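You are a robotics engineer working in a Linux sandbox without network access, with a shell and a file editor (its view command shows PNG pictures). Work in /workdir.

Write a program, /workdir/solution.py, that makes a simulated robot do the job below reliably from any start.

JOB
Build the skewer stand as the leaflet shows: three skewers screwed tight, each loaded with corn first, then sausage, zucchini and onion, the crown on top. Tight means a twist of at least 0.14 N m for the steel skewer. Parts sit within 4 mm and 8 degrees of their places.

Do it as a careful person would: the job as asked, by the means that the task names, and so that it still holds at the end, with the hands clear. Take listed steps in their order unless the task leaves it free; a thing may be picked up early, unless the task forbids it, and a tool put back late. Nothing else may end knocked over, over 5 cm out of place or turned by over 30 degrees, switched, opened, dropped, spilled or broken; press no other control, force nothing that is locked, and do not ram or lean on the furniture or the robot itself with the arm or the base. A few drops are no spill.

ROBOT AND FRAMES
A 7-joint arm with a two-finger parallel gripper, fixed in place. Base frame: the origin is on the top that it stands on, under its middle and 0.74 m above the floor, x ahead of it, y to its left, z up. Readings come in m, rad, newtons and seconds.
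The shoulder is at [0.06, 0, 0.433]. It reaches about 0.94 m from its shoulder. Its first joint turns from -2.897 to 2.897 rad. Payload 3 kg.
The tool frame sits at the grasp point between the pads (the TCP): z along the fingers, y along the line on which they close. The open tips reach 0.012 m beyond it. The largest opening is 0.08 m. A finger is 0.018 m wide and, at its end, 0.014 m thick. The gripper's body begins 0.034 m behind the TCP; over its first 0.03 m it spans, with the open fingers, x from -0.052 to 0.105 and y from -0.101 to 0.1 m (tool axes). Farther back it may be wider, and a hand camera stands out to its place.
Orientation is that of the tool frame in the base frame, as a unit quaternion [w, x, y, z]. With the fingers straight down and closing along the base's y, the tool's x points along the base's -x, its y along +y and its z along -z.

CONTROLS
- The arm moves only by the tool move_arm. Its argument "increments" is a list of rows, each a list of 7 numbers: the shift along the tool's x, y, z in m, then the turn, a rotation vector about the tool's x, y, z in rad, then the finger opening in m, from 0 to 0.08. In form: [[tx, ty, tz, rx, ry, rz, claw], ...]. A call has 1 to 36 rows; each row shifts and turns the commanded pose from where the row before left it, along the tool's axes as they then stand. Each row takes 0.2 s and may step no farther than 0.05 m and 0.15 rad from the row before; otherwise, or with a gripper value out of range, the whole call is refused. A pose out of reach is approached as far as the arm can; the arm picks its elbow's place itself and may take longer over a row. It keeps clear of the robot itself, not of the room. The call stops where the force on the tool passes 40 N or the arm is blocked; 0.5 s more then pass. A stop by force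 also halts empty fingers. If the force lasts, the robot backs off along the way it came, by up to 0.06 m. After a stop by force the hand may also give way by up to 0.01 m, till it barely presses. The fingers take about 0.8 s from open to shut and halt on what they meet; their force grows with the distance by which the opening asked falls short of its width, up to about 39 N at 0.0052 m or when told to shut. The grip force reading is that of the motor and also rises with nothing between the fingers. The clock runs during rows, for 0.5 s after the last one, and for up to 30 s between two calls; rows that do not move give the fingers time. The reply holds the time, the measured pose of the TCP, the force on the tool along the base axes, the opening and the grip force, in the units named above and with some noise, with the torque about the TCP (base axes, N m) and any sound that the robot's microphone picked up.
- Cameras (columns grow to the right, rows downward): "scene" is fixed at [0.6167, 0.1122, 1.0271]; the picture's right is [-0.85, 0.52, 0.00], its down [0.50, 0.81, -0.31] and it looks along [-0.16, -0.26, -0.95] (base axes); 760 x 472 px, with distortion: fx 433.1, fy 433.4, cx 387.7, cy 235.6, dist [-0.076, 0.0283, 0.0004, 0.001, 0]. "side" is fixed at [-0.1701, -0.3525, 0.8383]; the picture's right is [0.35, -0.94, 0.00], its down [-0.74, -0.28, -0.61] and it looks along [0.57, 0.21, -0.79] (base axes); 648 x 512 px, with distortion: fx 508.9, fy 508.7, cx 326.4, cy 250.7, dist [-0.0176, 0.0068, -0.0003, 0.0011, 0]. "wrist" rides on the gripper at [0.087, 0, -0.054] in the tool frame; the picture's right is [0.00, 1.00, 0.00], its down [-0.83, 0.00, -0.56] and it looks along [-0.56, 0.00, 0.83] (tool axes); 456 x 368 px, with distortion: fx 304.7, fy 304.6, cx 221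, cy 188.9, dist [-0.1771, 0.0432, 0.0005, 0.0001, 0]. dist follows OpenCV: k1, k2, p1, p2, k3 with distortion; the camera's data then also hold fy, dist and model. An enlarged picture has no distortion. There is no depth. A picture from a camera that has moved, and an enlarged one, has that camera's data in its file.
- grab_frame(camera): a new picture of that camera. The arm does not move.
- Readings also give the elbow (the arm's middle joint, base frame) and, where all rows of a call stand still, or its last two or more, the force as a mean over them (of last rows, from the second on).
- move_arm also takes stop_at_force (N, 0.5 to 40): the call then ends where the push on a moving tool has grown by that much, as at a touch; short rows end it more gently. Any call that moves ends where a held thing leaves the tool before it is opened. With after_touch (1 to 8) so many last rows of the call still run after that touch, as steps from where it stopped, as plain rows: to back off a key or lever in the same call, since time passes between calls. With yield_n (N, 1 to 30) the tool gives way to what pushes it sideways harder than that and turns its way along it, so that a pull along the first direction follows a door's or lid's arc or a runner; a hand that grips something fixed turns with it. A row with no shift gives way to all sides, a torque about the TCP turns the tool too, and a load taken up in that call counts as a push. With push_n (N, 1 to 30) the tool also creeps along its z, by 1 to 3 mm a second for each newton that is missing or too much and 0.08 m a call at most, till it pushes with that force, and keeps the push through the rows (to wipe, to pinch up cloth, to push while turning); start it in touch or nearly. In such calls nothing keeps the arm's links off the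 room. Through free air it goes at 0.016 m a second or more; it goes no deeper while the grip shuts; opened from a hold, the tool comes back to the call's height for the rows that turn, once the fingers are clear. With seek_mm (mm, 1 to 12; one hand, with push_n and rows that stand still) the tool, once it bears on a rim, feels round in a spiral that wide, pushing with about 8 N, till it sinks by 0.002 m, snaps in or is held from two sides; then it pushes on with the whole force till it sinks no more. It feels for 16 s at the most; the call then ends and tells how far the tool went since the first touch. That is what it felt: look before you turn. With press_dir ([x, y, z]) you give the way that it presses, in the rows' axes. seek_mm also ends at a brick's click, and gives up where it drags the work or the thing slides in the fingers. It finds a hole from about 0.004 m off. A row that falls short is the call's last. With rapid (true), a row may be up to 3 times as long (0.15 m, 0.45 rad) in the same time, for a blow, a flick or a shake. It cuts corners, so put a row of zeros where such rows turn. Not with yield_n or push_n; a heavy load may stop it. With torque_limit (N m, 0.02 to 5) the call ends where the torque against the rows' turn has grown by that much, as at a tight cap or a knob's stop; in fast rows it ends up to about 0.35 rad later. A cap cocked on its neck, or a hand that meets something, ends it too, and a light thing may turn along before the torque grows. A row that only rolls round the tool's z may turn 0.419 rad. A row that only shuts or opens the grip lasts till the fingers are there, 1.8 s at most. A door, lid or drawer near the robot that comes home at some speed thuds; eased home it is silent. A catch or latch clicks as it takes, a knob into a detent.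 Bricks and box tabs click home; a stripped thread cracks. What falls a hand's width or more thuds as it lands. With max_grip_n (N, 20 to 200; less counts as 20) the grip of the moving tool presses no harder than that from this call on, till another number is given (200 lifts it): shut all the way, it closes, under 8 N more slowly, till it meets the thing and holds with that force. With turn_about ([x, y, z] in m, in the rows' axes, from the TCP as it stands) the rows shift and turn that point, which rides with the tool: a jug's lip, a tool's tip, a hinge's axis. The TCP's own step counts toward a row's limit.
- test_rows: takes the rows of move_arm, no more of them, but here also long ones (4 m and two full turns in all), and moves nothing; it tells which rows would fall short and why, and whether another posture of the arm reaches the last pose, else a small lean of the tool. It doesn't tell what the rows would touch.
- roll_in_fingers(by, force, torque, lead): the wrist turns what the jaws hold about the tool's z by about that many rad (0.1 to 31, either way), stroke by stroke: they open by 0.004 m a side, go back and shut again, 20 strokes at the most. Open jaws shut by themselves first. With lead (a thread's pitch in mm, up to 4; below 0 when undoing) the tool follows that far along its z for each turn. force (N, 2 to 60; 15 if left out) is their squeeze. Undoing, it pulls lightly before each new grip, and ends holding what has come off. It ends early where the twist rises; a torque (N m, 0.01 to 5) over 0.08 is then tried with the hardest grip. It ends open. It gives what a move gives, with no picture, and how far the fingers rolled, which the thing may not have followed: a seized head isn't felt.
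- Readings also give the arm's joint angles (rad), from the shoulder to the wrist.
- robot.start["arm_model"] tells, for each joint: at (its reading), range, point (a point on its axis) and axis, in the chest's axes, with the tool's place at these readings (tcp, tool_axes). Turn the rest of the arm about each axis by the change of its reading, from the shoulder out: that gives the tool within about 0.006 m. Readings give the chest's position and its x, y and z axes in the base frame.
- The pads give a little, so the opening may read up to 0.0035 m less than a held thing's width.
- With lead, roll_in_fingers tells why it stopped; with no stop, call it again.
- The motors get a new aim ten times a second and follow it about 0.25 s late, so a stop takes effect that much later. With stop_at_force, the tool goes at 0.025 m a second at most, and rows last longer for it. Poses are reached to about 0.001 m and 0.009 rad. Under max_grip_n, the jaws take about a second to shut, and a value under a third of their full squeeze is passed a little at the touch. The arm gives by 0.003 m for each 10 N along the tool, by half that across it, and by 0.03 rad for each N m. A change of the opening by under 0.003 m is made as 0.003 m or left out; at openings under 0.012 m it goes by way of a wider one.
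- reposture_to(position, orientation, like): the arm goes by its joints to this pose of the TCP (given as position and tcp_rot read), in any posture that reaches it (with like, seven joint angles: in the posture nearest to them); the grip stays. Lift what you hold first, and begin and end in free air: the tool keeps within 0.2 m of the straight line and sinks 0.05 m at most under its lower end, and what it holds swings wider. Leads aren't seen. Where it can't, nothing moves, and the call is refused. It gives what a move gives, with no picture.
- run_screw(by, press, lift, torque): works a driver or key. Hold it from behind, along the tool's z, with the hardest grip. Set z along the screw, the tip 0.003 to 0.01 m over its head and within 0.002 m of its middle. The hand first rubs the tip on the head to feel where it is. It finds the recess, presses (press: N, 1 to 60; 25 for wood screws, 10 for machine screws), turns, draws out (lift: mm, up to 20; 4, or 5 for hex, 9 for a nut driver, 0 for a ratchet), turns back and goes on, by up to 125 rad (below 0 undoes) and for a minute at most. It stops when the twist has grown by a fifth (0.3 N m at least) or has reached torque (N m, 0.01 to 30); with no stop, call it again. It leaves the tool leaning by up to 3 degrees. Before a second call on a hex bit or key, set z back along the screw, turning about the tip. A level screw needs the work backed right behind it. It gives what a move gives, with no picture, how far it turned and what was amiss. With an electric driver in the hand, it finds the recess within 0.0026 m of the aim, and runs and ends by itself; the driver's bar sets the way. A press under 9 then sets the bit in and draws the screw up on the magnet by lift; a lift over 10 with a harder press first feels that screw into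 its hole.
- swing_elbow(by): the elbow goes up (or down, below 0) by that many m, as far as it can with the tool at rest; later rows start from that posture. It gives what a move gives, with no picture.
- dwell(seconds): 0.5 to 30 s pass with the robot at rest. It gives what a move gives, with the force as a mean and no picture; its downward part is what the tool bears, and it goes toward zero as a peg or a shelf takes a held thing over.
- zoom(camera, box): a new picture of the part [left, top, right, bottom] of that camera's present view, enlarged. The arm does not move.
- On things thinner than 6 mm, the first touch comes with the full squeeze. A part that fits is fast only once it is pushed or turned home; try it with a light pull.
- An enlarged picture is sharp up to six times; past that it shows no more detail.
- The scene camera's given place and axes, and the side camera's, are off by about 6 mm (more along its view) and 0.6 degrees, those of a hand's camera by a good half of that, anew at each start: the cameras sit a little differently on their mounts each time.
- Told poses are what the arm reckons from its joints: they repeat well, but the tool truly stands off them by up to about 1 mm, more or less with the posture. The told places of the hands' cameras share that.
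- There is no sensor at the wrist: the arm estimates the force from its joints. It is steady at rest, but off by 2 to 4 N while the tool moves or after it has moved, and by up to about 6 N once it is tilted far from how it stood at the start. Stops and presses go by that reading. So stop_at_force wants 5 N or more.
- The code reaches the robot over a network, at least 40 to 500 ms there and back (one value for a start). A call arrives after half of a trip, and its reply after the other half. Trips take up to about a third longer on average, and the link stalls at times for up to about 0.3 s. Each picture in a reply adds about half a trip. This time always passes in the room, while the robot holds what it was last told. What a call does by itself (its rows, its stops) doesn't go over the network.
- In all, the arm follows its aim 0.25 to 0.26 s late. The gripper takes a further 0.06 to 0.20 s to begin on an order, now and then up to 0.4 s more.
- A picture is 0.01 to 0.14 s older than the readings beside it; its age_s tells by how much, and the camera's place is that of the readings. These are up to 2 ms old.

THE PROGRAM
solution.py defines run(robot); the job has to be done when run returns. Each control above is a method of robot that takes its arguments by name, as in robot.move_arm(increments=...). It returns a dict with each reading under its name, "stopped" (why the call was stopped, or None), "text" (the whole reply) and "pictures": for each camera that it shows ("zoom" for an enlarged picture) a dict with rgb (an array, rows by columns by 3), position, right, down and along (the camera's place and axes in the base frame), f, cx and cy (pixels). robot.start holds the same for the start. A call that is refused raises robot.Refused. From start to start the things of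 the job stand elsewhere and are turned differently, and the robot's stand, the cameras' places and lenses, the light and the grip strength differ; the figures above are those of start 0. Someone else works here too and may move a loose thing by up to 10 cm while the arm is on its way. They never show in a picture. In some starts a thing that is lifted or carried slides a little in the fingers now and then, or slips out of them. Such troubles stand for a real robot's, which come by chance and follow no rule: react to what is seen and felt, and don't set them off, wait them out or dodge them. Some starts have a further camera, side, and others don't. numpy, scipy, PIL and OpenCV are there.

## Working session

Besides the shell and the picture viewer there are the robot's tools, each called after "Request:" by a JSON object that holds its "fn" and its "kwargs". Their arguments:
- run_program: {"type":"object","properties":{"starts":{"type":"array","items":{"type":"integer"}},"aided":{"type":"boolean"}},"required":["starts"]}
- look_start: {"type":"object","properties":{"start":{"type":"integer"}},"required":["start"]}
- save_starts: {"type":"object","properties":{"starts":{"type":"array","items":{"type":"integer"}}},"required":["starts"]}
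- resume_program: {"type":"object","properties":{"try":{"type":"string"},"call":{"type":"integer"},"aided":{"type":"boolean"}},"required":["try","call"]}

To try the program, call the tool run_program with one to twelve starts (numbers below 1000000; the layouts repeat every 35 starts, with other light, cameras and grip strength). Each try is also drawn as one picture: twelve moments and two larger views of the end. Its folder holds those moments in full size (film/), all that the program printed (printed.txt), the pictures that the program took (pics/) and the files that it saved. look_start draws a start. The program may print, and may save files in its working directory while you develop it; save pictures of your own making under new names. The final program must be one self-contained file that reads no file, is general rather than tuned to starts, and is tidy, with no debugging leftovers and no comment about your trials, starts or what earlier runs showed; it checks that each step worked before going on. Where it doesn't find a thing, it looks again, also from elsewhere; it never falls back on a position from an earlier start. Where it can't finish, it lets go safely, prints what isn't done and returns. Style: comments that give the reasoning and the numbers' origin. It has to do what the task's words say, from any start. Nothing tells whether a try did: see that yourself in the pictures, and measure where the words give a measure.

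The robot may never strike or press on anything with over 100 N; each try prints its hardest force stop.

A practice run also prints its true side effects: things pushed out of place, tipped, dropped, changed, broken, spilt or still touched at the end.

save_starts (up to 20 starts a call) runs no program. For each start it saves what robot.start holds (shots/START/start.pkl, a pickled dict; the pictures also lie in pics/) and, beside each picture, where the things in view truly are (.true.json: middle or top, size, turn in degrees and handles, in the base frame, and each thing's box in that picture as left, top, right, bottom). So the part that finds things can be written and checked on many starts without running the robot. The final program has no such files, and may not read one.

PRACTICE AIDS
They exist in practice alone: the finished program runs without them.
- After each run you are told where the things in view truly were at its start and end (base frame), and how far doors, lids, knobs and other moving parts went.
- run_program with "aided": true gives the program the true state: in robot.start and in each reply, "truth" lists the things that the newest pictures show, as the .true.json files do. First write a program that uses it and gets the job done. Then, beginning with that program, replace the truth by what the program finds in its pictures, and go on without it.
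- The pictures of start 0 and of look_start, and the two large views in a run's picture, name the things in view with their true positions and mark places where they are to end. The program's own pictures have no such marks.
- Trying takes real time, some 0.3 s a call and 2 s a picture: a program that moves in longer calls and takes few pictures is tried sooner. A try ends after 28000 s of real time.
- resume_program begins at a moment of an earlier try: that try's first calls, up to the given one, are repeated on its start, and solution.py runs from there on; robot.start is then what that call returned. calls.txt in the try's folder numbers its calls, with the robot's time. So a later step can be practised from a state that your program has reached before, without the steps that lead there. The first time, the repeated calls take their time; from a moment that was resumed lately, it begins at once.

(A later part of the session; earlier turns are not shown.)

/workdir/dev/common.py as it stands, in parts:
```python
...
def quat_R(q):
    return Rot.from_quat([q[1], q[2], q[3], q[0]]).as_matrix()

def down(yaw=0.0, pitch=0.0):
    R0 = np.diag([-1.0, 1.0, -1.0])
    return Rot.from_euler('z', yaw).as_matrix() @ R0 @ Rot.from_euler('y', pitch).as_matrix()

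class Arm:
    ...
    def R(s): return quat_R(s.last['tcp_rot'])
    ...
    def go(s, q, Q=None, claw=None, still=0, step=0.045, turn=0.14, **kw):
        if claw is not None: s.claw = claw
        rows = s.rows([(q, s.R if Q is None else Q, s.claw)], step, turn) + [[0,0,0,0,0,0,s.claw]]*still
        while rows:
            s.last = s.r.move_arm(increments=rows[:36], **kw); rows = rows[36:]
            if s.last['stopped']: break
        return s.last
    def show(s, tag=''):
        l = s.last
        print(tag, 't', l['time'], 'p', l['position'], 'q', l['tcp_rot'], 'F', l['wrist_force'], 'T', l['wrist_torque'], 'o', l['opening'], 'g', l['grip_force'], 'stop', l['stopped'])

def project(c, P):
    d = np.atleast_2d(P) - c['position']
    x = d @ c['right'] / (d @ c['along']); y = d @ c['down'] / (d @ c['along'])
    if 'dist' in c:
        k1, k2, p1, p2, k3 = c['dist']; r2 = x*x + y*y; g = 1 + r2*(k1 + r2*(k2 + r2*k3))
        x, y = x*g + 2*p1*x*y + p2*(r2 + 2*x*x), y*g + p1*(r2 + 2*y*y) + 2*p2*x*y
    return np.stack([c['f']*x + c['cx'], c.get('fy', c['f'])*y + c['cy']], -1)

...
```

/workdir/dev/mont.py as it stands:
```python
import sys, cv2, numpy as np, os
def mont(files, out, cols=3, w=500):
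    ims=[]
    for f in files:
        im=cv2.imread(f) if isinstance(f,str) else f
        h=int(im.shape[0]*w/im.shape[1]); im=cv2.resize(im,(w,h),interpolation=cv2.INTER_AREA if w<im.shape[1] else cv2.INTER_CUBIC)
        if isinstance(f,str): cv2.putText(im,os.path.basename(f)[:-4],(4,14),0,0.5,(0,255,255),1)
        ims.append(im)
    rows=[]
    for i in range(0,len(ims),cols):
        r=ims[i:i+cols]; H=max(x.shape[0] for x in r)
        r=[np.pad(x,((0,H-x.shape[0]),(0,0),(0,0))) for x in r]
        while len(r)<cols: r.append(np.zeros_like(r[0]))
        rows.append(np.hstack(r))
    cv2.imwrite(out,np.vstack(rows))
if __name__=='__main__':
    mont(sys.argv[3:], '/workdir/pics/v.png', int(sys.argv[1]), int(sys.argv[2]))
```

Request:
{"fn": "resume_program", "kwargs": {"try": "005_start1", "call": 14, "aided": true}}

```text
start 1: the program ran to its end; ended at 90 s after 47 calls; force stops 0; side effects: sk rod0 is still touched; picture: runs/006_start1/film.png
truly, at the start (base frame, m): skewer pan middle [0.214, -0.361, 0.013], turned -178.0 degrees; corn wheel middle [0.604, -0.125, 0.014], turned -86.0 degrees; sausage slice middle [0.362, -0.224, 0.022], turned 36.0 degrees; zucchini slice middle [0.623, -0.416, 0.011], turned 179.0 degrees; onion slice middle [0.49, -0.135, 0.012], turned -133.0 degrees; corn wheel middle [0.282, -0.208, 0.014], turned 39.0 degrees; sausage slice middle [0.561, -0.463, 0.022], turned 44.0 degrees; zucchini slice middle [0.512, -0.229, 0.02], turned 60.0 degrees; onion slice middle [0.578, -0.3, 0.017], turned -179.0 degrees; corn wheel middle [0.324, -0.085, 0.014], turned -58.0 degrees; sausage slice middle [0.537, -0.542, 0.013], turned 153.0 degrees; zucchini slice middle [0.461, -0.432, 0.02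], turned 85.0 degrees; onion slice middle [0.475, -0.304, 0.021], turned 154.0 degrees; skewer crown middle [-0.011, -0.311, 0.017], turned -168.0 degrees; steel skewer middle [0.068, -0.425, 0.078], turned 163.0 degrees; steel skewer middle [0.006, -0.417, 0.078], turned 158.0 degrees
truly, at the end (base frame, m): skewer pan middle [0.213, -0.361, 0.013], turned -178.0 degrees; corn wheel middle [0.604, -0.125, 0.014], turned -86.0 degrees; sausage slice middle [0.362, -0.224, 0.022], turned 36.0 degrees; zucchini slice middle [0.623, -0.416, 0.011], turned 179.0 degrees; onion slice middle [0.49, -0.135, 0.012], turned -133.0 degrees; corn wheel middle [0.282, -0.208, 0.014], turned 39.0 degrees; sausage slice middle [0.561, -0.463, 0.022], turned 44.0 degrees; zucchini slice middle [0.512, -0.229, 0.02], turned 60.0 degrees; onion slice middle [0.578, -0.3, 0.017], turned -179.0 degrees; corn wheel middle [0.324, -0.085, 0.014], turned -58.0 degrees; sausage slice middle [0.537, -0.542, 0.013], turned 153.0 degrees; zucchini slice middle [0.461, -0.432, 0.02], turned 85.0 degrees; onion slice middle [0.475, -0.304, 0.021], turned 154.0 degrees; skewer crown middle [-0.011, -0.311, 0.017], turned -168.0 degrees; steel skewer middle [0.177, -0.353, 0.092], turned -180.0 degrees; steel skewer middle [0.006, -0.417, 0.078], turned 158.0 degrees
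-178.0, 0) None []
shut 67.1 yaw 30.3 [0.1768, -0.3527, 0.1486] F [0.2, -1.0, 2.2] Tz -0.14 0.0056 37.9 ([0.177, -0.353, 0.092], -179.0, 0) ([0.213, -0.361, 0.013], -178.0, 0) None []
turn 68.4 yaw -30.2 [0.1759, -0.3526, 0.1484] F [-3.1, 1.1, 2.4] Tz -0.02 0.0056 38.1 ([0.177, -0.353, 0.092], -180.0, 0) ([0.213, -0.361, 0.013], -178.0, 0) None []
turn 69.7 yaw -90.2 [0.1766, -0.3524, 0.1481] F [-0.3, 0.8, 4.8] Tz -0.02 0.0056 37.9 ([0.177, -0.353, 0.092], -180.0, 0) ([0.213, -0.361, 0.013], -178.0, 0) None []
turn 70.9 yaw -150.5 [0.1766, -0.3529, 0.1479] F [0.4, 0.0, 4.6] Tz 0.03 0.0056 37.7 ([0.177, -0.353, 0.092], -180.0, 0) ([0.213, -0.361, 0.013], -178.0, 0) None []
turn 72.1 yaw 149.1 [0.1767, -0.3528, 0.1478] F [-0.4, 0.4, 5.1] Tz -0.04 0.0056 37.6 ([0.177, -0.353, 0.092], -180.0, 0) ([0.213, -0.361, 0.013], -178.0, 0) None []
open 74.0 yaw 149.1 [0.1766, -0.3528, 0.1477] F [0.1, 0.5, 0.5] Tz -0.03 0.0156 0.1 ([0.177, -0.353, 0.092], -180.0, 0) ([0.213, -0.361, 0.013], -178.0, 0) None []
back 77.0 yaw 30.6 [0.1763, -0.3523, 0.1474] F [0.1, 0.2, 0.9] Tz -0.06 0.0156 0.1 ([0.177, -0.353, 0.092], -180.0, 0) ([0.213, -0.361, 0.013], -178.0, 0) None []
shut 78.5 yaw 30.3 [0.1771, -0.3524, 0.1466] F [0.7, -0.5, 0.9] Tz -0.05 0.0056 37.9 ([0.177, -0.353, 0.092], -180.0, 0) ([0.213, -0.361, 0.013], -178.0, 0) None []
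turn 79.7 yaw -30.4 [0.1764, -0.3526, 0.1467] F [-2.3, 0.2, -0.4] Tz -0.08 0.0056 37.7 ([0.177, -0.353, 0.092], -180.0, 0) ([0.213, -0.361, 0.013], -178.0, 0) None []
turn 80.9 yaw -90.3 [0.1768, -0.3524, 0.1467] F [0.6, 1.5, 1.3] Tz -0.05 0.0056 37.9 ([0.177, -0.353, 0.092], -180.0, 0) ([0.213, -0.361, 0.013], -178.0, 0) None []
turn 82.1 yaw -150.3 [0.1761, -0.3529, 0.1466] F [-2.9, 0.4, 5.3] Tz 0.08 0.0056 38.0 ([0.177, -0.353, 0.092], -180.0, 0) ([0.213, -0.361, 0.013], -178.0, 0) None []
turn 83.4 yaw 149.5 [0.1763, -0.3524, 0.1462] F [-2.2, -0.2, 4.6] Tz -0.1 0.0056 37.7 ([0.177, -0.353, 0.092], -180.0, 0) ([0.213, -0.361, 0.013], -178.0, 0) None []
open 85.0 yaw 149.4 [0.1762, -0.3524, 0.1462] F [-0.6, -1.1, 0.4] Tz -0.08 0.0156 0.1 ([0.177, -0.353, 0.092], -180.0, 0) ([0.213, -0.361, 0.013], -178.0, 0) None []
back 88.0 yaw 30.6 [0.1771, -0.3531, 0.1451] F [-0.6, -0.8, -0.7] Tz -0.18 0.0156 0.0 ([0.177, -0.353, 0.092], -180.0, 0) ([0.213, -0.361, 0.013], -178.0, 0) None []
shut 89.5 yaw 30.1 [0.1768, -0.3528, 0.145] F [-1.2, 0.2, -1.2] Tz -0.14 0.0056 38.1 ([0.177, -0.353, 0.092], -180.0, 0) ([0.213, -0.361, 0.013], -178.0, 0) None []
```

```bash
cd /workdir; cut -c1-190 runs/006_start1/printed.txt | head -34
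```

```text
turn 16.9 yaw -150.5 [0.1767, -0.3528, 0.153] F [0.5, -0.5, 0.8] Tz -0.01 0.0056 37.7 ([0.177, -0.353, 0.095], 104.0, 0) ([0.213, -0.361, 0.013], -178.0, 0) None []
turn 18.1 yaw 149.4 [0.1768, -0.353, 0.1529] F [-0.1, 0.0, 0.6] Tz -0.1 0.0056 38.0 ([0.177, -0.353, 0.095], 44.0, 0) ([0.213, -0.361, 0.013], -178.0, 0) None []
open 19.4 yaw 149.5 [0.1768, -0.353, 0.1528] F [0.0, 0.1, 0.5] Tz -0.08 0.0156 0.0 ([0.177, -0.353, 0.095], 44.0, 0) ([0.213, -0.361, 0.013], -178.0, 0) None []
back 22.4 yaw 30.9 [0.1771, -0.3527, 0.1528] F [-0.1, -0.2, 0.4] Tz -0.21 0.0156 0.0 ([0.177, -0.353, 0.095], 44.0, 0) ([0.213, -0.361, 0.013], -178.0, 0) None []
shut 23.6 yaw 30.0 [0.1766, -0.3529, 0.1527] F [0.2, -0.4, -0.5] Tz -0.14 0.0056 37.8 ([0.177, -0.353, 0.095], 44.0, 0) ([0.213, -0.361, 0.013], -178.0, 0) None []
turn 24.8 yaw -30.1 [0.1766, -0.3528, 0.1527] F [0.0, -1.1, 1.6] Tz -0.18 0.0056 38.0 ([0.177, -0.353, 0.095], -16.0, 0) ([0.213, -0.361, 0.013], -178.0, 0) None []
turn 26.2 yaw -90.2 [0.1767, -0.3528, 0.1525] F [-0.7, 0.6, 0.9] Tz 0.01 0.0056 37.9 ([0.177, -0.353, 0.094], -76.0, 0) ([0.213, -0.361, 0.013], -178.0, 0) None []
turn 27.4 yaw -150.5 [0.1766, -0.3527, 0.1523] F [-0.1, -0.3, 0.9] Tz -0.03 0.0056 37.9 ([0.177, -0.353, 0.094], -137.0, 0) ([0.213, -0.361, 0.013], -178.0, 0) None []
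turn 28.8 yaw 149.6 [0.1764, -0.353, 0.1521] F [0.1, 0.6, 4.6] Tz 0.03 0.0056 38.3 ([0.177, -0.353, 0.094], 164.0, 0) ([0.213, -0.361, 0.013], -178.0, 0) None []
open 30.4 yaw 149.5 [0.1764, -0.353, 0.1521] F [0.3, -0.7, 0.3] Tz 0.03 0.0156 0.0 ([0.177, -0.353, 0.094], 163.0, 0) ([0.213, -0.361, 0.013], -178.0, 0) None []
back 33.4 yaw 30.6 [0.1765, -0.3528, 0.1514] F [-1.0, -0.8, 0.8] Tz -0.02 0.0156 0.2 ([0.177, -0.353, 0.094], 163.0, 0) ([0.213, -0.361, 0.013], -178.0, 0) None []
shut 34.8 yaw 30.3 [0.1763, -0.3528, 0.1513] F [-0.5, -0.7, 1.2] Tz -0.02 0.0055 38.2 ([0.177, -0.353, 0.094], 163.0, 0) ([0.213, -0.361, 0.013], -178.0, 0) None []
turn 36.1 yaw -30.4 [0.1763, -0.3527, 0.1511] F [1.6, 0.1, 1.7] Tz -0.02 0.0055 38.0 ([0.176, -0.353, 0.094], 103.0, 0) ([0.213, -0.361, 0.013], -178.0, 0) None []
turn 37.3 yaw -90.2 [0.1764, -0.3526, 0.151] F [0.8, 0.5, 1.4] Tz -0.1 0.0055 38.0 ([0.177, -0.353, 0.094], 43.0, 0) ([0.213, -0.361, 0.013], -178.0, 0) None []
turn 38.5 yaw -150.5 [0.1765, -0.3529, 0.1509] F [0.4, -0.8, 1.6] Tz -0.17 0.0055 38.2 ([0.177, -0.353, 0.094], -17.0, 0) ([0.213, -0.361, 0.013], -178.0, 0) None []
turn 39.8 yaw 149.6 [0.1765, -0.353, 0.1507] F [0.0, -0.6, 0.0] Tz -0.21 0.0055 38.1 ([0.177, -0.353, 0.093], -77.0, 0) ([0.213, -0.361, 0.013], -178.0, 0) None []
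open 41.0 yaw 149.7 [0.1765, -0.353, 0.1506] F [-0.3, -0.5, 0.0] Tz -0.19 0.0155 0.1 ([0.177, -0.353, 0.093], -77.0, 0) ([0.213, -0.361, 0.013], -178.0, 0) None []
back 44.0 yaw 30.9 [0.1771, -0.3524, 0.1498] F [0.0, 0.0, -0.2] Tz -0.09 0.0155 0.1 ([0.177, -0.353, 0.093], -77.0, 0) ([0.213, -0.361, 0.013], -178.0, 0) None []
shut 45.4 yaw 29.9 [0.177, -0.3527, 0.151] F [0.6, -0.3, 2.3] Tz -0.09 0.0055 38.2 ([0.177, -0.353, 0.093], -77.0, 0) ([0.213, -0.361, 0.013], -178.0, 0) None []
turn 46.6 yaw -30.0 [0.1769, -0.3532, 0.1508] F [1.9, 0.3, 3.8] Tz -0.02 0.0056 38.0 ([0.176, -0.353, 0.093], -136.0, 0) ([0.213, -0.361, 0.013], -178.0, 0) None []
turn 47.9 yaw -90.2 [0.1766, -0.3533, 0.1506] F [0.7, 0.2, 4.2] Tz -0.07 0.0056 38.0 ([0.177, -0.353, 0.093], 164.0, 0) ([0.213, -0.361, 0.013], -178.0, 0) None []
turn 49.1 yaw -150.3 [0.1763, -0.3531, 0.1505] F [-2.6, -0.1, 7.3] Tz -0.01 0.0056 37.9 ([0.177, -0.353, 0.093], 104.0, 0) ([0.213, -0.361, 0.013], -178.0, 0) None []
turn 50.3 yaw 149.5 [0.1762, -0.3525, 0.1503] F [1.3, -0.3, 4.7] Tz -0.1 0.0056 37.8 ([0.177, -0.353, 0.093], 44.0, 0) ([0.213, -0.361, 0.013], -178.0, 0) None []
open 52.0 yaw 149.3 [0.1761, -0.3525, 0.1502] F [1.5, -0.5, 1.2] Tz -0.1 0.0156 0.0 ([0.177, -0.353, 0.093], 44.0, 0) ([0.213, -0.361, 0.013], -178.0, 0) None []
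back 55.0 yaw 30.5 [0.177, -0.3529, 0.1495] F [-0.6, -0.7, -0.1] Tz -0.09 0.0156 0.1 ([0.177, -0.353, 0.093], 44.0, 0) ([0.213, -0.361, 0.013], -178.0, 0) None []
shut 56.4 yaw 30.3 [0.1765, -0.3529, 0.149] F [-1.2, -0.9, -0.2] Tz -0.1 0.0056 38.4 ([0.177, -0.353, 0.093], 44.0, 0) ([0.213, -0.361, 0.013], -178.0, 0) None []
turn 57.7 yaw -30.0 [0.1764, -0.3526, 0.1486] F [-0.1, 0.3, -0.5] Tz -0.03 0.0056 38.1 ([0.177, -0.353, 0.093], -16.0, 0) ([0.213, -0.361, 0.013], -178.0, 0) None []
turn 58.9 yaw -90.2 [0.1764, -0.3525, 0.1484] F [0.1, -0.3, 1.4] Tz -0.18 0.0056 37.8 ([0.177, -0.353, 0.092], -76.0, 0) ([0.213, -0.361, 0.013], -178.0, 0) None []
turn 60.1 yaw -150.5 [0.1765, -0.3526, 0.1482] F [0.3, -0.1, 0.9] Tz -0.18 0.0056 37.9 ([0.177, -0.353, 0.092], -136.0, 0) ([0.213, -0.361, 0.013], -178.0, 0) None []
turn 61.4 yaw 149.5 [0.1761, -0.3523, 0.1481] F [-1.3, 0.0, 0.7] Tz 0.06 0.0056 38.5 ([0.177, -0.353, 0.092], -179.0, 0) ([0.213, -0.361, 0.013], -178.0, 0) None []
open 62.6 yaw 149.5 [0.1773, -0.3524, 0.1483] F [0.9, 0.5, 0.6] Tz -0.01 0.0156 0.0 ([0.177, -0.353, 0.092], -179.0, 0) ([0.213, -0.361, 0.013], -178.0, 0) None []
back 65.7 yaw 30.5 [0.1767, -0.3524, 0.1473] F [-0.4, 0.1, -0.3] Tz -0.11 0.0156 0.0 ([0.177, -0.353, 0.092], -179.0, 0) ([0.213, -0.361, 0.013], -178.0, 0) None []
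shut 67.1 yaw 30.3 [0.1768, -0.3527, 0.1486] F [0.2, -1.0, 2.2] Tz -0.14 0.0056 37.9 ([0.177, -0.353, 0.092], -179.0, 0) ([0.213, -0.361, 0.013], -178.0, 0) None []
turn 68.4 yaw -30.2 [0.1759, -0.3526, 0.1484] F [-3.1, 1.1, 2.4] Tz -0.02 0.0056 38.1 ([0.177, -0.353, 0.092], -180.0, 0) ([0.213, -0.361, 0.013], -178.0, 0) None []
```

```bash
cd /workdir; cat > dev/e5.py <<'EOF'
def tr(a, name, near):
    c = [t for t in a.last['truth'] if t['name'] == name]
    if not c: return None
    t = min(c, key=lambda t: np.linalg.norm(np.array(t['centre'][:2]) - near[:2]))
    return t['centre'][2], t['yaw'], t['tilt']
def run(robot):
    a = Arm(robot); a.claw = 0.0
    st = np.array([0.1768, -0.3532])
    def mv(rows, tag, **kw):
        a.last = robot.move_arm(increments=rows, **kw)
        l = a.last
        print(tag, l['time'], 'yaw %.1f' % np.degrees(np.arctan2(-a.R[1,0], -a.R[0,0])), l['position'], 'F', l['wrist_force'], 'Tz', l['wrist_torque'][2], l['opening'], l['grip_force'], tr(a, 'steel skewer', st), (l['stopped'] or '')[:90])
    def avg(tag, n=14, s=0.5):
        v = [robot.dwell(seconds=s)['wrist_torque'][2] for i in range(n)]
        print('   ', tag, 'mean %.3f sd %.3f' % (np.mean(v), np.std(v)), v)
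    avg('rest'); avg('rest long', 6, 3)
    mv([[0,0,0,0,0,0.05,0.0]]*8, 'slow turn'); avg('twisted')
    mv([[0,0,0,0,0,0,0.016]]*2, 'open'); avg('opened')
    mv([[0,0,0,0,0,0.05,0.016]]*8, 'slow turn open'); avg('free')
    for lim in (0.05, 0.1, 0.14):
        mv([[0,0,0,0,0,0.03,0.016]]*10, 'free limit %g' % lim, torque_limit=lim)
    for lim in (0.1, 0.14, 0.18, 0.22, 0.26):
        mv([[0,0,0,0,0,0,0.016]]*2, 'open')
        mv([[0,0,0,0,0,0,0.0]]*2, 'shut')
        mv([[0,0,0,0,0,0.03,0.0]]*12, 'limit %g' % lim, torque_limit=lim)
    mv([[0,0,0,0,0,0,0.016]]*2, 'open')
    mv([[0,0,-0.006,0,0,0,0.016]], 'up')
    mv([[0,0,0,0,0,0,0.0]]*2, 'shut', max_grip_n=20)
    for i in range(8):
        mv([[0,0,0.0005,0,0,0,0.0]]*4, 'push')
    mv([[0,0,0,0,0,0,0.016]]*2, 'open')
EOF
cat dev/common.py dev/e5.py > solution.py; tail -5 runs/006_start1/calls.txt
```

```text
57 82.1 s move_arm
58 83.4 s move_arm
59 85.0 s move_arm
60 88.0 s move_arm
61 89.5 s move_arm
```

Request:
{"fn": "resume_program", "kwargs": {"try": "006_start1", "call": 47, "aided": true}}

```text
start 1: the program ran to its end; ended at 208 s after 95 calls; force stops 0; side effects: none; picture: runs/007_start1/film.png
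truly, at the start (base frame, m): skewer pan middle [0.214, -0.361, 0.013], turned -178.0 degrees; corn wheel middle [0.604, -0.125, 0.014], turned -86.0 degrees; sausage slice middle [0.362, -0.224, 0.022], turned 36.0 degrees; zucchini slice middle [0.623, -0.416, 0.011], turned 179.0 degrees; onion slice middle [0.49, -0.135, 0.012], turned -133.0 degrees; corn wheel middle [0.282, -0.208, 0.014], turned 39.0 degrees; sausage slice middle [0.561, -0.463, 0.022], turned 44.0 degrees; zucchini slice middle [0.512, -0.229, 0.02], turned 60.0 degrees; onion slice middle [0.578, -0.3, 0.017], turned -179.0 degrees; corn wheel middle [0.324, -0.085, 0.014], turned -58.0 degrees; sausage slice middle [0.537, -0.542, 0.013], turned 153.0 degrees; zucchini slice middle [0.461, -0.432, 0.02], turned 85.0 degrees; onion slice middle [0.475, -0.304, 0.021], turned 154.0 degrees; skewer crown middle [-0.011, -0.311, 0.017], turned -168.0 degrees; steel skewer middle [0.068, -0.425, 0.078], turned 163.0 degrees; steel skewer middle [0.006, -0.417, 0.078], turned 158.0 degrees
truly, at the end (base frame, m): skewer pan middle [0.213, -0.361, 0.013], turned -178.0 degrees; corn wheel middle [0.604, -0.125, 0.014], turned -86.0 degrees; sausage slice middle [0.362, -0.224, 0.022], turned 36.0 degrees; zucchini slice middle [0.623, -0.416, 0.011], turned 179.0 degrees; onion slice middle [0.49, -0.135, 0.012], turned -133.0 degrees; corn wheel middle [0.282, -0.208, 0.014], turned 39.0 degrees; sausage slice middle [0.561, -0.463, 0.022], turned 44.0 degrees; zucchini slice middle [0.512, -0.229, 0.02], turned 60.0 degrees; onion slice middle [0.578, -0.3, 0.017], turned -179.0 degrees; corn wheel middle [0.324, -0.085, 0.014], turned -58.0 degrees; sausage slice middle [0.537, -0.542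, 0.013], turned 153.0 degrees; zucchini slice middle [0.461, -0.432, 0.02], turned 85.0 degrees; onion slice middle [0.475, -0.304, 0.021], turned 154.0 degrees; skewer crown middle [-0.011, -0.311, 0.017], turned -168.0 degrees; steel skewer middle [0.177, -0.353, 0.092], turned -179.0 degrees; steel skewer middle [0.006, -0.417, 0.078], turned 158.0 degrees
 38.3 (0.092, -179.0, 0) 
limit 0.14 172.3 yaw -58.2 [0.1768, -0.3532, 0.1478] F [-0.6, -0.1, -0.4] Tz 0.01 0.0056 38.4 (0.092, -179.0, 0) stopped in row 3: the torque grew by the amount asked; the commanded pose is now the measu
open 173.5 yaw -58.2 [0.1767, -0.3532, 0.1477] F [-0.6, 0.1, -0.7] Tz 0.05 0.0156 0.0 (0.092, -179.0, 0) 
shut 174.7 yaw -58.2 [0.1767, -0.3532, 0.1477] F [-0.6, 0.0, -0.5] Tz 0.04 0.0056 38.6 (0.092, -179.0, 0) 
limit 0.18 178.1 yaw -78.5 [0.1767, -0.3535, 0.1477] F [-0.9, -0.4, 0.7] Tz 0.0 0.0056 38.1 (0.092, -179.0, 0) 
open 179.4 yaw -78.5 [0.1767, -0.3535, 0.1477] F [-0.5, 0.1, 0.7] Tz -0.07 0.0156 0.1 (0.092, -179.0, 0) 
shut 180.8 yaw -78.5 [0.1766, -0.3535, 0.1477] F [-0.6, 0.0, 0.9] Tz -0.08 0.0056 38.0 (0.092, -179.0, 0) 
limit 0.22 184.6 yaw -99.3 [0.1764, -0.3533, 0.1477] F [-0.3, -0.2, 1.3] Tz -0.11 0.0056 37.7 (0.092, -179.0, 0) 
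open 185.9 yaw -99.3 [0.1764, -0.3533, 0.1476] F [-0.1, 0.1, 1.2] Tz -0.16 0.0156 0.1 (0.092, -179.0, 0) 
shut 187.1 yaw -99.3 [0.1764, -0.3533, 0.1476] F [-0.1, 0.1, 1.2] Tz -0.16 0.0056 37.4 (0.092, -179.0, 0) 
limit 0.26 190.2 yaw -119.7 [0.1766, -0.3524, 0.1477] F [0.8, 0.5, 1.8] Tz -0.12 0.0056 37.9 (0.092, -179.0, 0) 
open 191.5 yaw -119.7 [0.1765, -0.3537, 0.1478] F [0.2, 0.1, 0.8] Tz -0.14 0.0156 0.2 (0.092, -179.0, 0) 
up 192.3 yaw -119.7 [0.1774, -0.3529, 0.1538] F [-0.2, 0.0, 0.3] Tz -0.14 0.0156 0.0 (0.092, -179.0, 0) 
shut 194.4 yaw -119.9 [0.1767, -0.3527, 0.1537] F [0.0, -0.9, 0.3] Tz -0.14 0.0058 19.8 (0.092, -179.0, 0) 
push 195.9 yaw -119.8 [0.1767, -0.3529, 0.1537] F [-0.2, 3.0, 5.5] Tz -0.14 0.0058 19.3 (0.092, -179.0, 0) 
push 197.3 yaw -119.9 [0.1768, -0.3529, 0.1536] F [-0.8, 2.3, 12.5] Tz -0.14 0.0058 19.4 (0.092, -179.0, 0) 
push 198.8 yaw -119.9 [0.1765, -0.3529, 0.1516] F [-1.2, 2.0, 14.1] Tz -0.13 0.0058 19.0 (0.092, -179.0, 0) 
push 200.2 yaw -119.9 [0.1767, -0.3532, 0.15] F [0.0, 3.5, 16.6] Tz -0.15 0.0058 19.2 (0.092, -179.0, 0) 
push 201.6 yaw -119.9 [0.1765, -0.3534, 0.1483] F [-3.3, 2.6, 16.5] Tz -0.12 0.0058 19.4 (0.092, -179.0, 0) 
push 203.1 yaw -119.9 [0.1761, -0.3535, 0.1453] F [0.6, 2.4, 15.3] Tz -0.14 0.0058 19.1 (0.092, -179.0, 0) 
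push 204.5 yaw -119.9 [0.1763, -0.3536, 0.1435] F [-2.3, 2.0, 15.1] Tz -0.12 0.0058 19.9 (0.092, -179.0, 0) 
push 205.9 yaw -119.9 [0.1762, -0.3539, 0.1417] F [-2.9, 3.0, 15.7] Tz -0.09 0.0058 19.7 (0.092, -179.0, 0) 
open 208.0 yaw -119.9 [0.1761, -0.3538, 0.1416] F [0.6, 0.4, 0.3] Tz -0.07 0.0157 0.0 (0.092, -179.0, 0)
```

```bash
cd /workdir; cut -c1-230 runs/007_start1/printed.txt | head -22; head -50 runs/007_start1/calls.txt | tail -6
```

```text
    rest mean -0.134 sd 0.005 [-0.14, -0.14, -0.14, -0.13, -0.13, -0.13, -0.13, -0.14, -0.13, -0.13, -0.14, -0.13, -0.13, -0.13]
    rest long mean -0.118 sd 0.007 [-0.13, -0.11, -0.12, -0.12, -0.11, -0.12]
slow turn 107.0 yaw 7.3 [0.1762, -0.3528, 0.1485] F [-0.4, -0.5, 0.9] Tz -0.18 0.0055 38.1 (0.092, -179.0, 0) 
    twisted mean -0.207 sd 0.008 [-0.19, -0.19, -0.21, -0.2, -0.21, -0.21, -0.21, -0.21, -0.22, -0.21, -0.21, -0.21, -0.21, -0.21]
open 124.1 yaw 7.3 [0.1762, -0.3528, 0.1485] F [0.0, -0.3, 0.6] Tz -0.23 0.0155 0.1 (0.092, -179.0, 0) 
    opened mean -0.236 sd 0.005 [-0.23, -0.24, -0.23, -0.23, -0.23, -0.24, -0.24, -0.23, -0.24, -0.24, -0.24, -0.24, -0.24, -0.24]
slow turn open 142.0 yaw -15.6 [0.1767, -0.3532, 0.1481] F [0.2, -0.4, -0.1] Tz -0.03 0.0155 0.1 (0.092, -179.0, 0) 
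    free mean -0.037 sd 0.005 [-0.04, -0.04, -0.04, -0.04, -0.03, -0.03, -0.04, -0.04, -0.03, -0.04, -0.04, -0.04, -0.03, -0.04]
free limit 0.05 158.9 yaw -17.9 [0.1766, -0.3531, 0.1479] F [-0.7, 0.4, 0.4] Tz -0.01 0.0155 0.1 (0.092, -179.0, 0) stopped in row 3: the torque grew by the amount asked; the commanded pose is now the measu
free limit 0.1 161.6 yaw -35.3 [0.1767, -0.3531, 0.1479] F [-0.4, -1.2, 0.6] Tz -0.12 0.0155 0.1 (0.092, -179.0, 0) 
free limit 0.14 164.6 yaw -52.5 [0.1767, -0.3533, 0.1479] F [0.2, -1.2, 0.7] Tz -0.07 0.0155 0.1 (0.092, -179.0, 0) 
open 165.6 yaw -52.4 [0.1767, -0.3533, 0.1479] F [0.1, -1.2, 0.7] Tz -0.08 0.0155 0.1 (0.092, -179.0, 0) 
shut 167.1 yaw -52.4 [0.1768, -0.3532, 0.1479] F [0.7, -0.9, 0.7] Tz -0.07 0.0056 38.4 (0.092, -179.0, 0) 
limit 0.1 168.2 yaw -54.8 [0.1767, -0.3531, 0.1479] F [0.1, 0.5, 1.4] Tz -0.08 0.0056 38.1 (0.092, -179.0, 0) stopped in row 3: the torque grew by the amount asked; the commanded pose is now the measu
open 169.4 yaw -54.5 [0.1767, -0.3531, 0.1478] F [-0.5, -0.3, 0.4] Tz -0.01 0.0156 0.1 (0.092, -179.0, 0) 
shut 170.8 yaw -54.5 [0.1767, -0.3531, 0.1478] F [-0.5, -0.3, 0.5] Tz 0.0 0.0056 38.3 (0.092, -179.0, 0) 
limit 0.14 172.3 yaw -58.2 [0.1768, -0.3532, 0.1478] F [-0.6, -0.1, -0.4] Tz 0.01 0.0056 38.4 (0.092, -179.0, 0) stopped in row 3: the torque grew by the amount asked; the commanded pose is now the measu
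open 173.5 yaw -58.2 [0.1767, -0.3532, 0.1477] F [-0.6, 0.1, -0.7] Tz 0.05 0.0156 0.0 (0.092, -179.0, 0) 
shut 174.7 yaw -58.2 [0.1767, -0.3532, 0.1477] F [-0.6, 0.0, -0.5] Tz 0.04 0.0056 38.6 (0.092, -179.0, 0) 
limit 0.18 178.1 yaw -78.5 [0.1767, -0.3535, 0.1477] F [-0.9, -0.4, 0.7] Tz 0.0 0.0056 38.1 (0.092, -179.0, 0) 
open 179.4 yaw -78.5 [0.1767, -0.3535, 0.1477] F [-0.5, 0.1, 0.7] Tz -0.07 0.0156 0.1 (0.092, -179.0, 0) 
shut 180.8 yaw -78.5 [0.1766, -0.3535, 0.1477] F [-0.6, 0.0, 0.9] Tz -0.08 0.0056 38.0 (0.092, -179.0, 0) 
45 62.6 s move_arm
46 65.7 s move_arm
47 67.1 s move_arm
48 68.3 s dwell
49 69.4 s dwell
50 70.5 s dwell
```

```bash
cd /workdir; cat > dev/e6.py <<'EOF'
def tr(a, name, near):
    c = [t for t in a.last['truth'] if t['name'] == name]
    if not c: return None
    t = min(c, key=lambda t: np.linalg.norm(np.array(t['centre'][:2]) - near[:2]))
    return t['centre'][2], t['yaw'], t['tilt']
def run(robot):
    a = Arm(robot); a.claw = 0.0
    st = np.array([0.1768, -0.3532])
    def mv(rows, **kw):
        a.last = robot.move_arm(increments=rows, **kw); return a.last
    for grip, claw in (('held', 0.0), ('free', 0.016)):
        for lim in ((0.10, 0.12, 0.14, 0.16, 0.18, 0.20, 0.23) if claw == 0 else (0.03, 0.05, 0.07, 0.09)):
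            hits = []
            for i in range(10):
                mv([[0,0,0,0,0,0,claw]])
                hits.append(int(bool(mv([[0,0,0,0,0,0.03,claw]]*3, torque_limit=lim)['stopped'])))
            print(grip, lim, hits, tr(a, 'steel skewer', st))
            mv([[0,0,0,0,0,0,0.016]]*2)
            a.claw = 0.016
            a.go([*st, 0.149], down(np.radians(30)))
            mv([[0,0,0,0,0,0.05,claw]]*2)
    for tq in (0.10, 0.14, 0.2):
        a.last = robot.roll_in_fingers(by=2.0, force=60, torque=tq, lead=1.0)
        print(tq, a.last['stopped'], a.last['text'].split('\n')[12:], tr(a, 'steel skewer', st))
EOF
cat dev/common.py dev/e6.py > solution.py
```

```text
(no output)
```

Request:
{"fn": "resume_program", "kwargs": {"try": "006_start1", "call": 47, "aided": true}}

```text
start 1: the program ran to its end; ended at 389 s after 256 calls; force stops 0; side effects: none; picture: runs/008_start1/film.png
truly, at the start (base frame, m): skewer pan middle [0.214, -0.361, 0.013], turned -178.0 degrees; corn wheel middle [0.604, -0.125, 0.014], turned -86.0 degrees; sausage slice middle [0.362, -0.224, 0.022], turned 36.0 degrees; zucchini slice middle [0.623, -0.416, 0.011], turned 179.0 degrees; onion slice middle [0.49, -0.135, 0.012], turned -133.0 degrees; corn wheel middle [0.282, -0.208, 0.014], turned 39.0 degrees; sausage slice middle [0.561, -0.463, 0.022], turned 44.0 degrees; zucchini slice middle [0.512, -0.229, 0.02], turned 60.0 degrees; onion slice middle [0.578, -0.3, 0.017], turned -179.0 degrees; corn wheel middle [0.324, -0.085, 0.014], turned -58.0 degrees; sausage slice middle [0.537, -0.542, 0.013], turned 153.0 degrees; zucchini slice middle [0.461, -0.432, 0.02], turned 85.0 degrees; onion slice middle [0.475, -0.304, 0.021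], turned 154.0 degrees; skewer crown middle [-0.011, -0.311, 0.017], turned -168.0 degrees; steel skewer middle [0.068, -0.425, 0.078], turned 163.0 degrees; steel skewer middle [0.006, -0.417, 0.078], turned 158.0 degrees
truly, at the end (base frame, m): skewer pan middle [0.213, -0.361, 0.013], turned -178.0 degrees; corn wheel middle [0.604, -0.125, 0.014], turned -86.0 degrees; sausage slice middle [0.362, -0.224, 0.022], turned 36.0 degrees; zucchini slice middle [0.623, -0.416, 0.011], turned 179.0 degrees; onion slice middle [0.49, -0.135, 0.012], turned -133.0 degrees; corn wheel middle [0.282, -0.208, 0.014], turned 39.0 degrees; sausage slice middle [0.561, -0.463, 0.022], turned 44.0 degrees; zucchini slice middle [0.512, -0.229, 0.02], turned 60.0 degrees; onion slice middle [0.578, -0.3, 0.017], turned -179.0 degrees; corn wheel middle [0.324, -0.085, 0.014], turned -58.0 degrees; sausage slice middle [0.537, -0.542, 0.013], turned 153.0 degrees; zucchini slice middle [0.461, -0.432, 0.02], turned 85.0 degrees; onion slice middle [0.475, -0.304, 0.021], turned 154.0 degrees; skewer crown middle [-0.011, -0.311, 0.017], turned -168.0 degrees; steel skewer middle [0.177, -0.353, 0.092], turned -179.0 degrees; steel skewer middle [0.006, -0.417, 0.078], turned 158.0 degrees
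held 0.1 [1, 1, 1, 1, 1, 1, 1, 1, 1, 0] (0.092, -179.0, 0)
held 0.12 [1, 0, 0, 1, 0, 0, 0, 0, 0, 0] (0.092, -179.0, 0)
held 0.14 [0, 0, 0, 0, 0, 0, 0, 0, 0, 0] (0.092, -179.0, 0)
held 0.16 [0, 0, 0, 0, 0, 0, 0, 0, 0, 0] (0.092, -179.0, 0)
held 0.18 [0, 0, 0, 0, 0, 0, 0, 0, 0, 0] (0.092, -179.0, 0)
held 0.2 [0, 0, 0, 0, 0, 0, 0, 0, 0, 0] (0.092, -179.0, 0)
held 0.23 [0, 0, 0, 0, 0, 0, 0, 0, 0, 0] (0.092, -179.0, 0)
free 0.03 [0, 0, 0, 0, 0, 0, 0, 1, 1, 0] (0.092, -179.0, 0)
free 0.05 [0, 0, 0, 0, 0, 0, 0, 0, 0, 0] (0.092, -179.0, 0)
free 0.07 [1, 0, 0, 1, 0, 0, 0, 0, 0, 0] (0.092, -179.0, 0)
free 0.09 [0, 0, 0, 0, 0, 0, 1, 0, 0, 1] (0.092, -179.0, 0)
0.1 the twist at the wrist rose to the torque asked for ['fingers rolled: 0.035', 'strokes: 2', 'stopped: the twist at the wrist rose to the torque asked for'] (0.092, -179.0, 0)
0.14 None ['fingers rolled: 2.007', 'strokes: 2'] (0.092, -179.0, 0)
0.2 None ['fingers rolled: 2.007', 'strokes: 3'] (0.092, -179.0, 0)
```

```bash
cd /workdir; cat > dev/e7.py <<'EOF'
def run(robot):
    a = Arm(robot)
    c = robot.start['pictures']['scene']; log = []
    P = np.array([0.38, 0.22, 0.36])
    v = (P + [0, 0, 0.06]) - c['position']; v /= np.linalg.norm(v)
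    def shot(size=0.32, at=(0.02, 0, -0.07)):
        X = a.p + a.R @ np.array(at); u, w = project(c, X)[0]
        h = c['f'] * size / np.linalg.norm(X - c['position']) / 2
        z = robot.zoom(camera='scene', box=[int(u-h), int(w-h), int(u+h), int(w+h)])['pictures']['zoom']
        log.append((a.last, z)); a.show()
    def frame(y=None, x=None):
        zz = np.array([0, 0, -1.0]); zz -= v * (zz @ v); zz /= np.linalg.norm(zz)
        if y is not None: return np.stack([np.cross(y, zz), y, zz], 1)
        return np.stack([x, np.cross(zz, x), zz], 1)
    for Q in (frame(y=-v), frame(x=-v), frame(y=v), frame(x=v)):
        try:
            a.go(P, Q, claw=0.04, still=1)
        except Exception as e: print(e)
        shot(); shot(0.2, (0.025, 0, -0.05))
    a.go(P, frame(y=v)); a.go(P, frame(x=-v))
    Q = frame(x=-v) @ Rot.from_euler('y', 1.3).as_matrix()
    a.go(P + [0, 0.03, 0.08], Q, still=1); shot(0.3, (0.02, 0, -0.04))
    pickle.dump(log, open('log.pkl', 'wb'))
EOF
cat dev/common.py dev/e7.py > solution.py
```

```text
(no output)
```

Request:
{"fn": "run_program", "kwargs": {"starts": [2], "aided": true}}

```text
start 2: the program crashed; ended at 2 s after 2 calls; force stops 0; side effects: none; picture: runs/009_start2/film.png
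truly, at the start (base frame, m): skewer pan middle [0.42, 0.047, 0.013], turned -135.0 degrees; corn wheel middle [0.63, 0.393, 0.014], turned -60.0 degrees; sausage slice middle [0.826, 0.053, 0.013], turned -176.0 degrees; zucchini slice middle [0.599, 0.282, 0.02], turned 29.0 degrees; onion slice middle [0.678, 0.197, 0.021], turned -118.0 degrees; corn wheel middle [0.607, 0.064, 0.023], turned 179.0 degrees; sausage slice middle [0.293, 0.243, 0.013], turned 33.0 degrees; zucchini slice middle [0.526, 0.435, 0.011], turned 20.0 degrees; onion slice middle [0.541, 0.237, 0.021], turned 38.0 degrees; corn wheel middle [0.286, 0.005, 0.014], turned 133.0 degrees; sausage slice middle [0.47, -0.088, 0.013], turned -176.0 degrees; zucchini slice middle [0.548, 0.142, 0.02], turned 17.0 degrees; onion slice middle [0.733, 0.285, 0.012], turned -179.0 degrees; skewer crown middle [0.327, -0.081, 0.017], turned -123.0 degrees; steel skewer middle [0.409, -0.12, 0.078], turned -120.0 degrees; steel skewer middle [0.35, -0.183, 0.078], turned -138.0 degrees
truly, at the end (base frame, m): skewer pan middle [0.42, 0.047, 0.013], turned -135.0 degrees; corn wheel middle [0.63, 0.393, 0.014], turned -60.0 degrees; sausage slice middle [0.826, 0.053, 0.013], turned -176.0 degrees; zucchini slice middle [0.599, 0.282, 0.02], turned 29.0 degrees; onion slice middle [0.678, 0.197, 0.021], turned -118.0 degrees; corn wheel middle [0.607, 0.064, 0.023], turned 179.0 degrees; sausage slice middle [0.293, 0.243, 0.013], turned 33.0 degrees; zucchini slice middle [0.526, 0.435, 0.011], turned 20.0 degrees; onion slice middle [0.541, 0.237, 0.021], turned 38.0 degrees; corn wheel middle [0.286, 0.005, 0.014], turned 133.0 degrees; sausage slice middle [0.47, -0.088, 0.013], turned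 -176.0 degrees; zucchini slice middle [0.548, 0.142, 0.02], turned 17.0 degrees; onion slice middle [0.733, 0.285, 0.012], turned -179.0 degrees; skewer crown middle [0.327, -0.081, 0.017], turned -123.0 degrees; steel skewer middle [0.409, -0.12, 0.078], turned -120.0 degrees; steel skewer middle [0.35, -0.183, 0.078], turned -138.0 degrees
Traceback (most recent call last):
  File "solution.py", line 80, in run
    shot(); shot(0.2, (0.025, 0, -0.05))
    ~~~~^^
  File "solution.py", line 70, in shot
    z = robot.zoom(camera='scene', box=[int(u-h), int(w-h), int(u+h), int(w+h)])['pictures']['zoom']
        ~~~~~~~~~~^^^^^^^^^^^^^^^^^^^^^^^^^^^^^^^^^^^^^^^^^^^^^^^^^^^^^^^^^^^^^^
Refused: -60 is not a number from 0 to 472
```

```bash
cd /workdir; python3 - <<'EOF'
import pickle,numpy as np
d=pickle.load(open('shots/2/start.pkl','rb')); c=d['pictures']['scene']
print(c['position'],c['along'],c['position']+0.5*c['along'])
EOF
sed -i 's/P = np.array(\[0.38, 0.22, 0.36\])/P = np.array([0.40, 0.24, 0.2])/; s/box=\[int(u-h), int(w-h), int(u+h), int(w+h)\]/box=[max(0,int(u-h)), max(0,int(w-h)), int(u+h), int(w+h)]/' dev/e7.py; cat dev/common.py dev/e7.py > solution.py
```

```text
[0.2225 0.6461 0.5505] [ 0.4365 -0.6716 -0.5987] [0.44075 0.3103  0.25115]
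```

Request:
{"fn": "run_program", "kwargs": {"starts": [2], "aided": true}}

```text
start 2: the program ran to its end; ended at 19 s after 16 calls; force stops 0; side effects: none; picture: runs/010_start2/film.png
truly, at the start (base frame, m): skewer pan middle [0.42, 0.047, 0.013], turned -135.0 degrees; corn wheel middle [0.63, 0.393, 0.014], turned -60.0 degrees; sausage slice middle [0.826, 0.053, 0.013], turned -176.0 degrees; zucchini slice middle [0.599, 0.282, 0.02], turned 29.0 degrees; onion slice middle [0.678, 0.197, 0.021], turned -118.0 degrees; corn wheel middle [0.607, 0.064, 0.023], turned 179.0 degrees; sausage slice middle [0.293, 0.243, 0.013], turned 33.0 degrees; zucchini slice middle [0.526, 0.435, 0.011], turned 20.0 degrees; onion slice middle [0.541, 0.237, 0.021], turned 38.0 degrees; corn wheel middle [0.286, 0.005, 0.014], turned 133.0 degrees; sausage slice middle [0.47, -0.088, 0.013], turned -176.0 degrees; zucchini slice middle [0.548, 0.142, 0.02], turned 17.0 degrees; onion slice middle [0.733, 0.285, 0.012], turned -179.0 degrees; skewer crown middle [0.327, -0.081, 0.017], turned -123.0 degrees; steel skewer middle [0.409, -0.12, 0.078], turned -120.0 degrees; steel skewer middle [0.35, -0.183, 0.078], turned -138.0 degrees
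truly, at the end (base frame, m): skewer pan middle [0.42, 0.047, 0.013], turned -135.0 degrees; corn wheel middle [0.63, 0.393, 0.014], turned -60.0 degrees; sausage slice middle [0.826, 0.053, 0.013], turned -176.0 degrees; zucchini slice middle [0.599, 0.282, 0.02], turned 29.0 degrees; onion slice middle [0.678, 0.197, 0.021], turned -118.0 degrees; corn wheel middle [0.607, 0.064, 0.023], turned 179.0 degrees; sausage slice middle [0.293, 0.243, 0.013], turned 33.0 degrees; zucchini slice middle [0.526, 0.435, 0.011], turned 20.0 degrees; onion slice middle [0.541, 0.237, 0.021], turned 38.0 degrees; corn wheel middle [0.286, 0.005, 0.014], turned 133.0 degrees; sausage slice middle [0.47, -0.088, 0.013], turned -176.0 degrees; zucchini slice middle [0.548, 0.142, 0.02], turned 17.0 degrees; onion slice middle [0.733, 0.285, 0.012], turned -179.0 degrees; skewer crown middle [0.327, -0.081, 0.017], turned -123.0 degrees; steel skewer middle [0.409, -0.12, 0.078], turned -120.0 degrees; steel skewer middle [0.35, -0.183, 0.078], turned -138.0 degrees
 t 2.0 p [0.3995, 0.2407, 0.1996] q [-0.058, -0.195, 0.938, 0.282] F [1.9, 1.1, 1.0] T [-0.03, 0.02, 0.17] o 0.04 g 0.0 stop None
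 t 2.0 p [0.3995, 0.2407, 0.1996] q [-0.058, -0.195, 0.938, 0.282] F [1.9, 1.1, 1.0] T [-0.03, 0.02, 0.17] o 0.04 g 0.0 stop None
 t 5.6 p [0.3998, 0.2398, 0.201] q [-0.238, 0.525, 0.803, 0.153] F [1.5, 0.0, -0.2] T [0.02, 0.03, 0.03] o 0.04 g 0.0 stop None
 t 5.6 p [0.3998, 0.2398, 0.201] q [-0.238, 0.525, 0.803, 0.153] F [1.5, 0.0, -0.2] T [0.02, 0.03, 0.03] o 0.04 g 0.0 stop None
 t 10.0 p [0.3996, 0.2407, 0.2003] q [-0.283, 0.934, 0.208, -0.057] F [-0.1, 0.3, -0.2] T [0.04, -0.11, -0.12] o 0.04 g 0.1 stop None
 t 10.0 p [0.3996, 0.2407, 0.2003] q [-0.283, 0.934, 0.208, -0.057] F [-0.1, 0.3, -0.2] T [0.04, -0.11, -0.12] o 0.04 g 0.1 stop None
 t 11.3 p [0.3995, 0.2405, 0.2001] q [-0.281, 0.937, 0.2, -0.055] F [0.4, -0.4, -0.3] T [0.23, -0.11, -0.12] o 0.04 g 0.1 stop None
 t 11.3 p [0.3995, 0.2405, 0.2001] q [-0.281, 0.937, 0.2, -0.055] F [0.4, -0.4, -0.3] T [0.23, -0.11, -0.12] o 0.04 g 0.1 stop None
 t 18.3 p [0.4004, 0.269, 0.2807] q [0.674, -0.322, -0.494, -0.444] F [-0.5, 0.8, -1.5] T [0.16, 0.11, -0.28] o 0.04 g 0.1 stop None
```

```bash
cd /workdir; cat > dev/hand.py <<'EOF'
import sys; sys.path.insert(0,'dev')
from common import *
from mont import mont
log=pickle.load(open('runs/010_start2/log.pkl','rb'))
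vis=[]
for i,(l,c) in enumerate(log):
    if i not in (0,2,4,8,1,3): continue
    R=quat_R(l['tcp_rot']); p=np.array(l['position'])
    im=(255*(c['rgb'][:,:,::-1]/255.)**0.6).astype(np.uint8); s=760/im.shape[1]; im=cv2.resize(im,None,fx=s,fy=s,interpolation=cv2.INTER_CUBIC)
    side = i in (0,1,4,5)
    for u in np.arange(-0.12,0.121,0.02):
        for z in np.arange(-0.2,0.021,0.02):
            if i==8: X=[u,z+0.1,-0.05]
            else: X=[u,0,z] if side else [0.03,u,z]
            q=project(c,p+R@np.array(X))[0]*s
            cv2.circle(im,tuple(q.astype(int)),2,(0,0,255) if abs(u)<1e-6 or abs(z)<1e-6 else (0,255,255),-1)
    vis.append(im)
mont([vis[0],vis[2],vis[4],vis[5]],'pics/v.png',2,760)
EOF
python3 dev/hand.py
```

```text
(no output)
```

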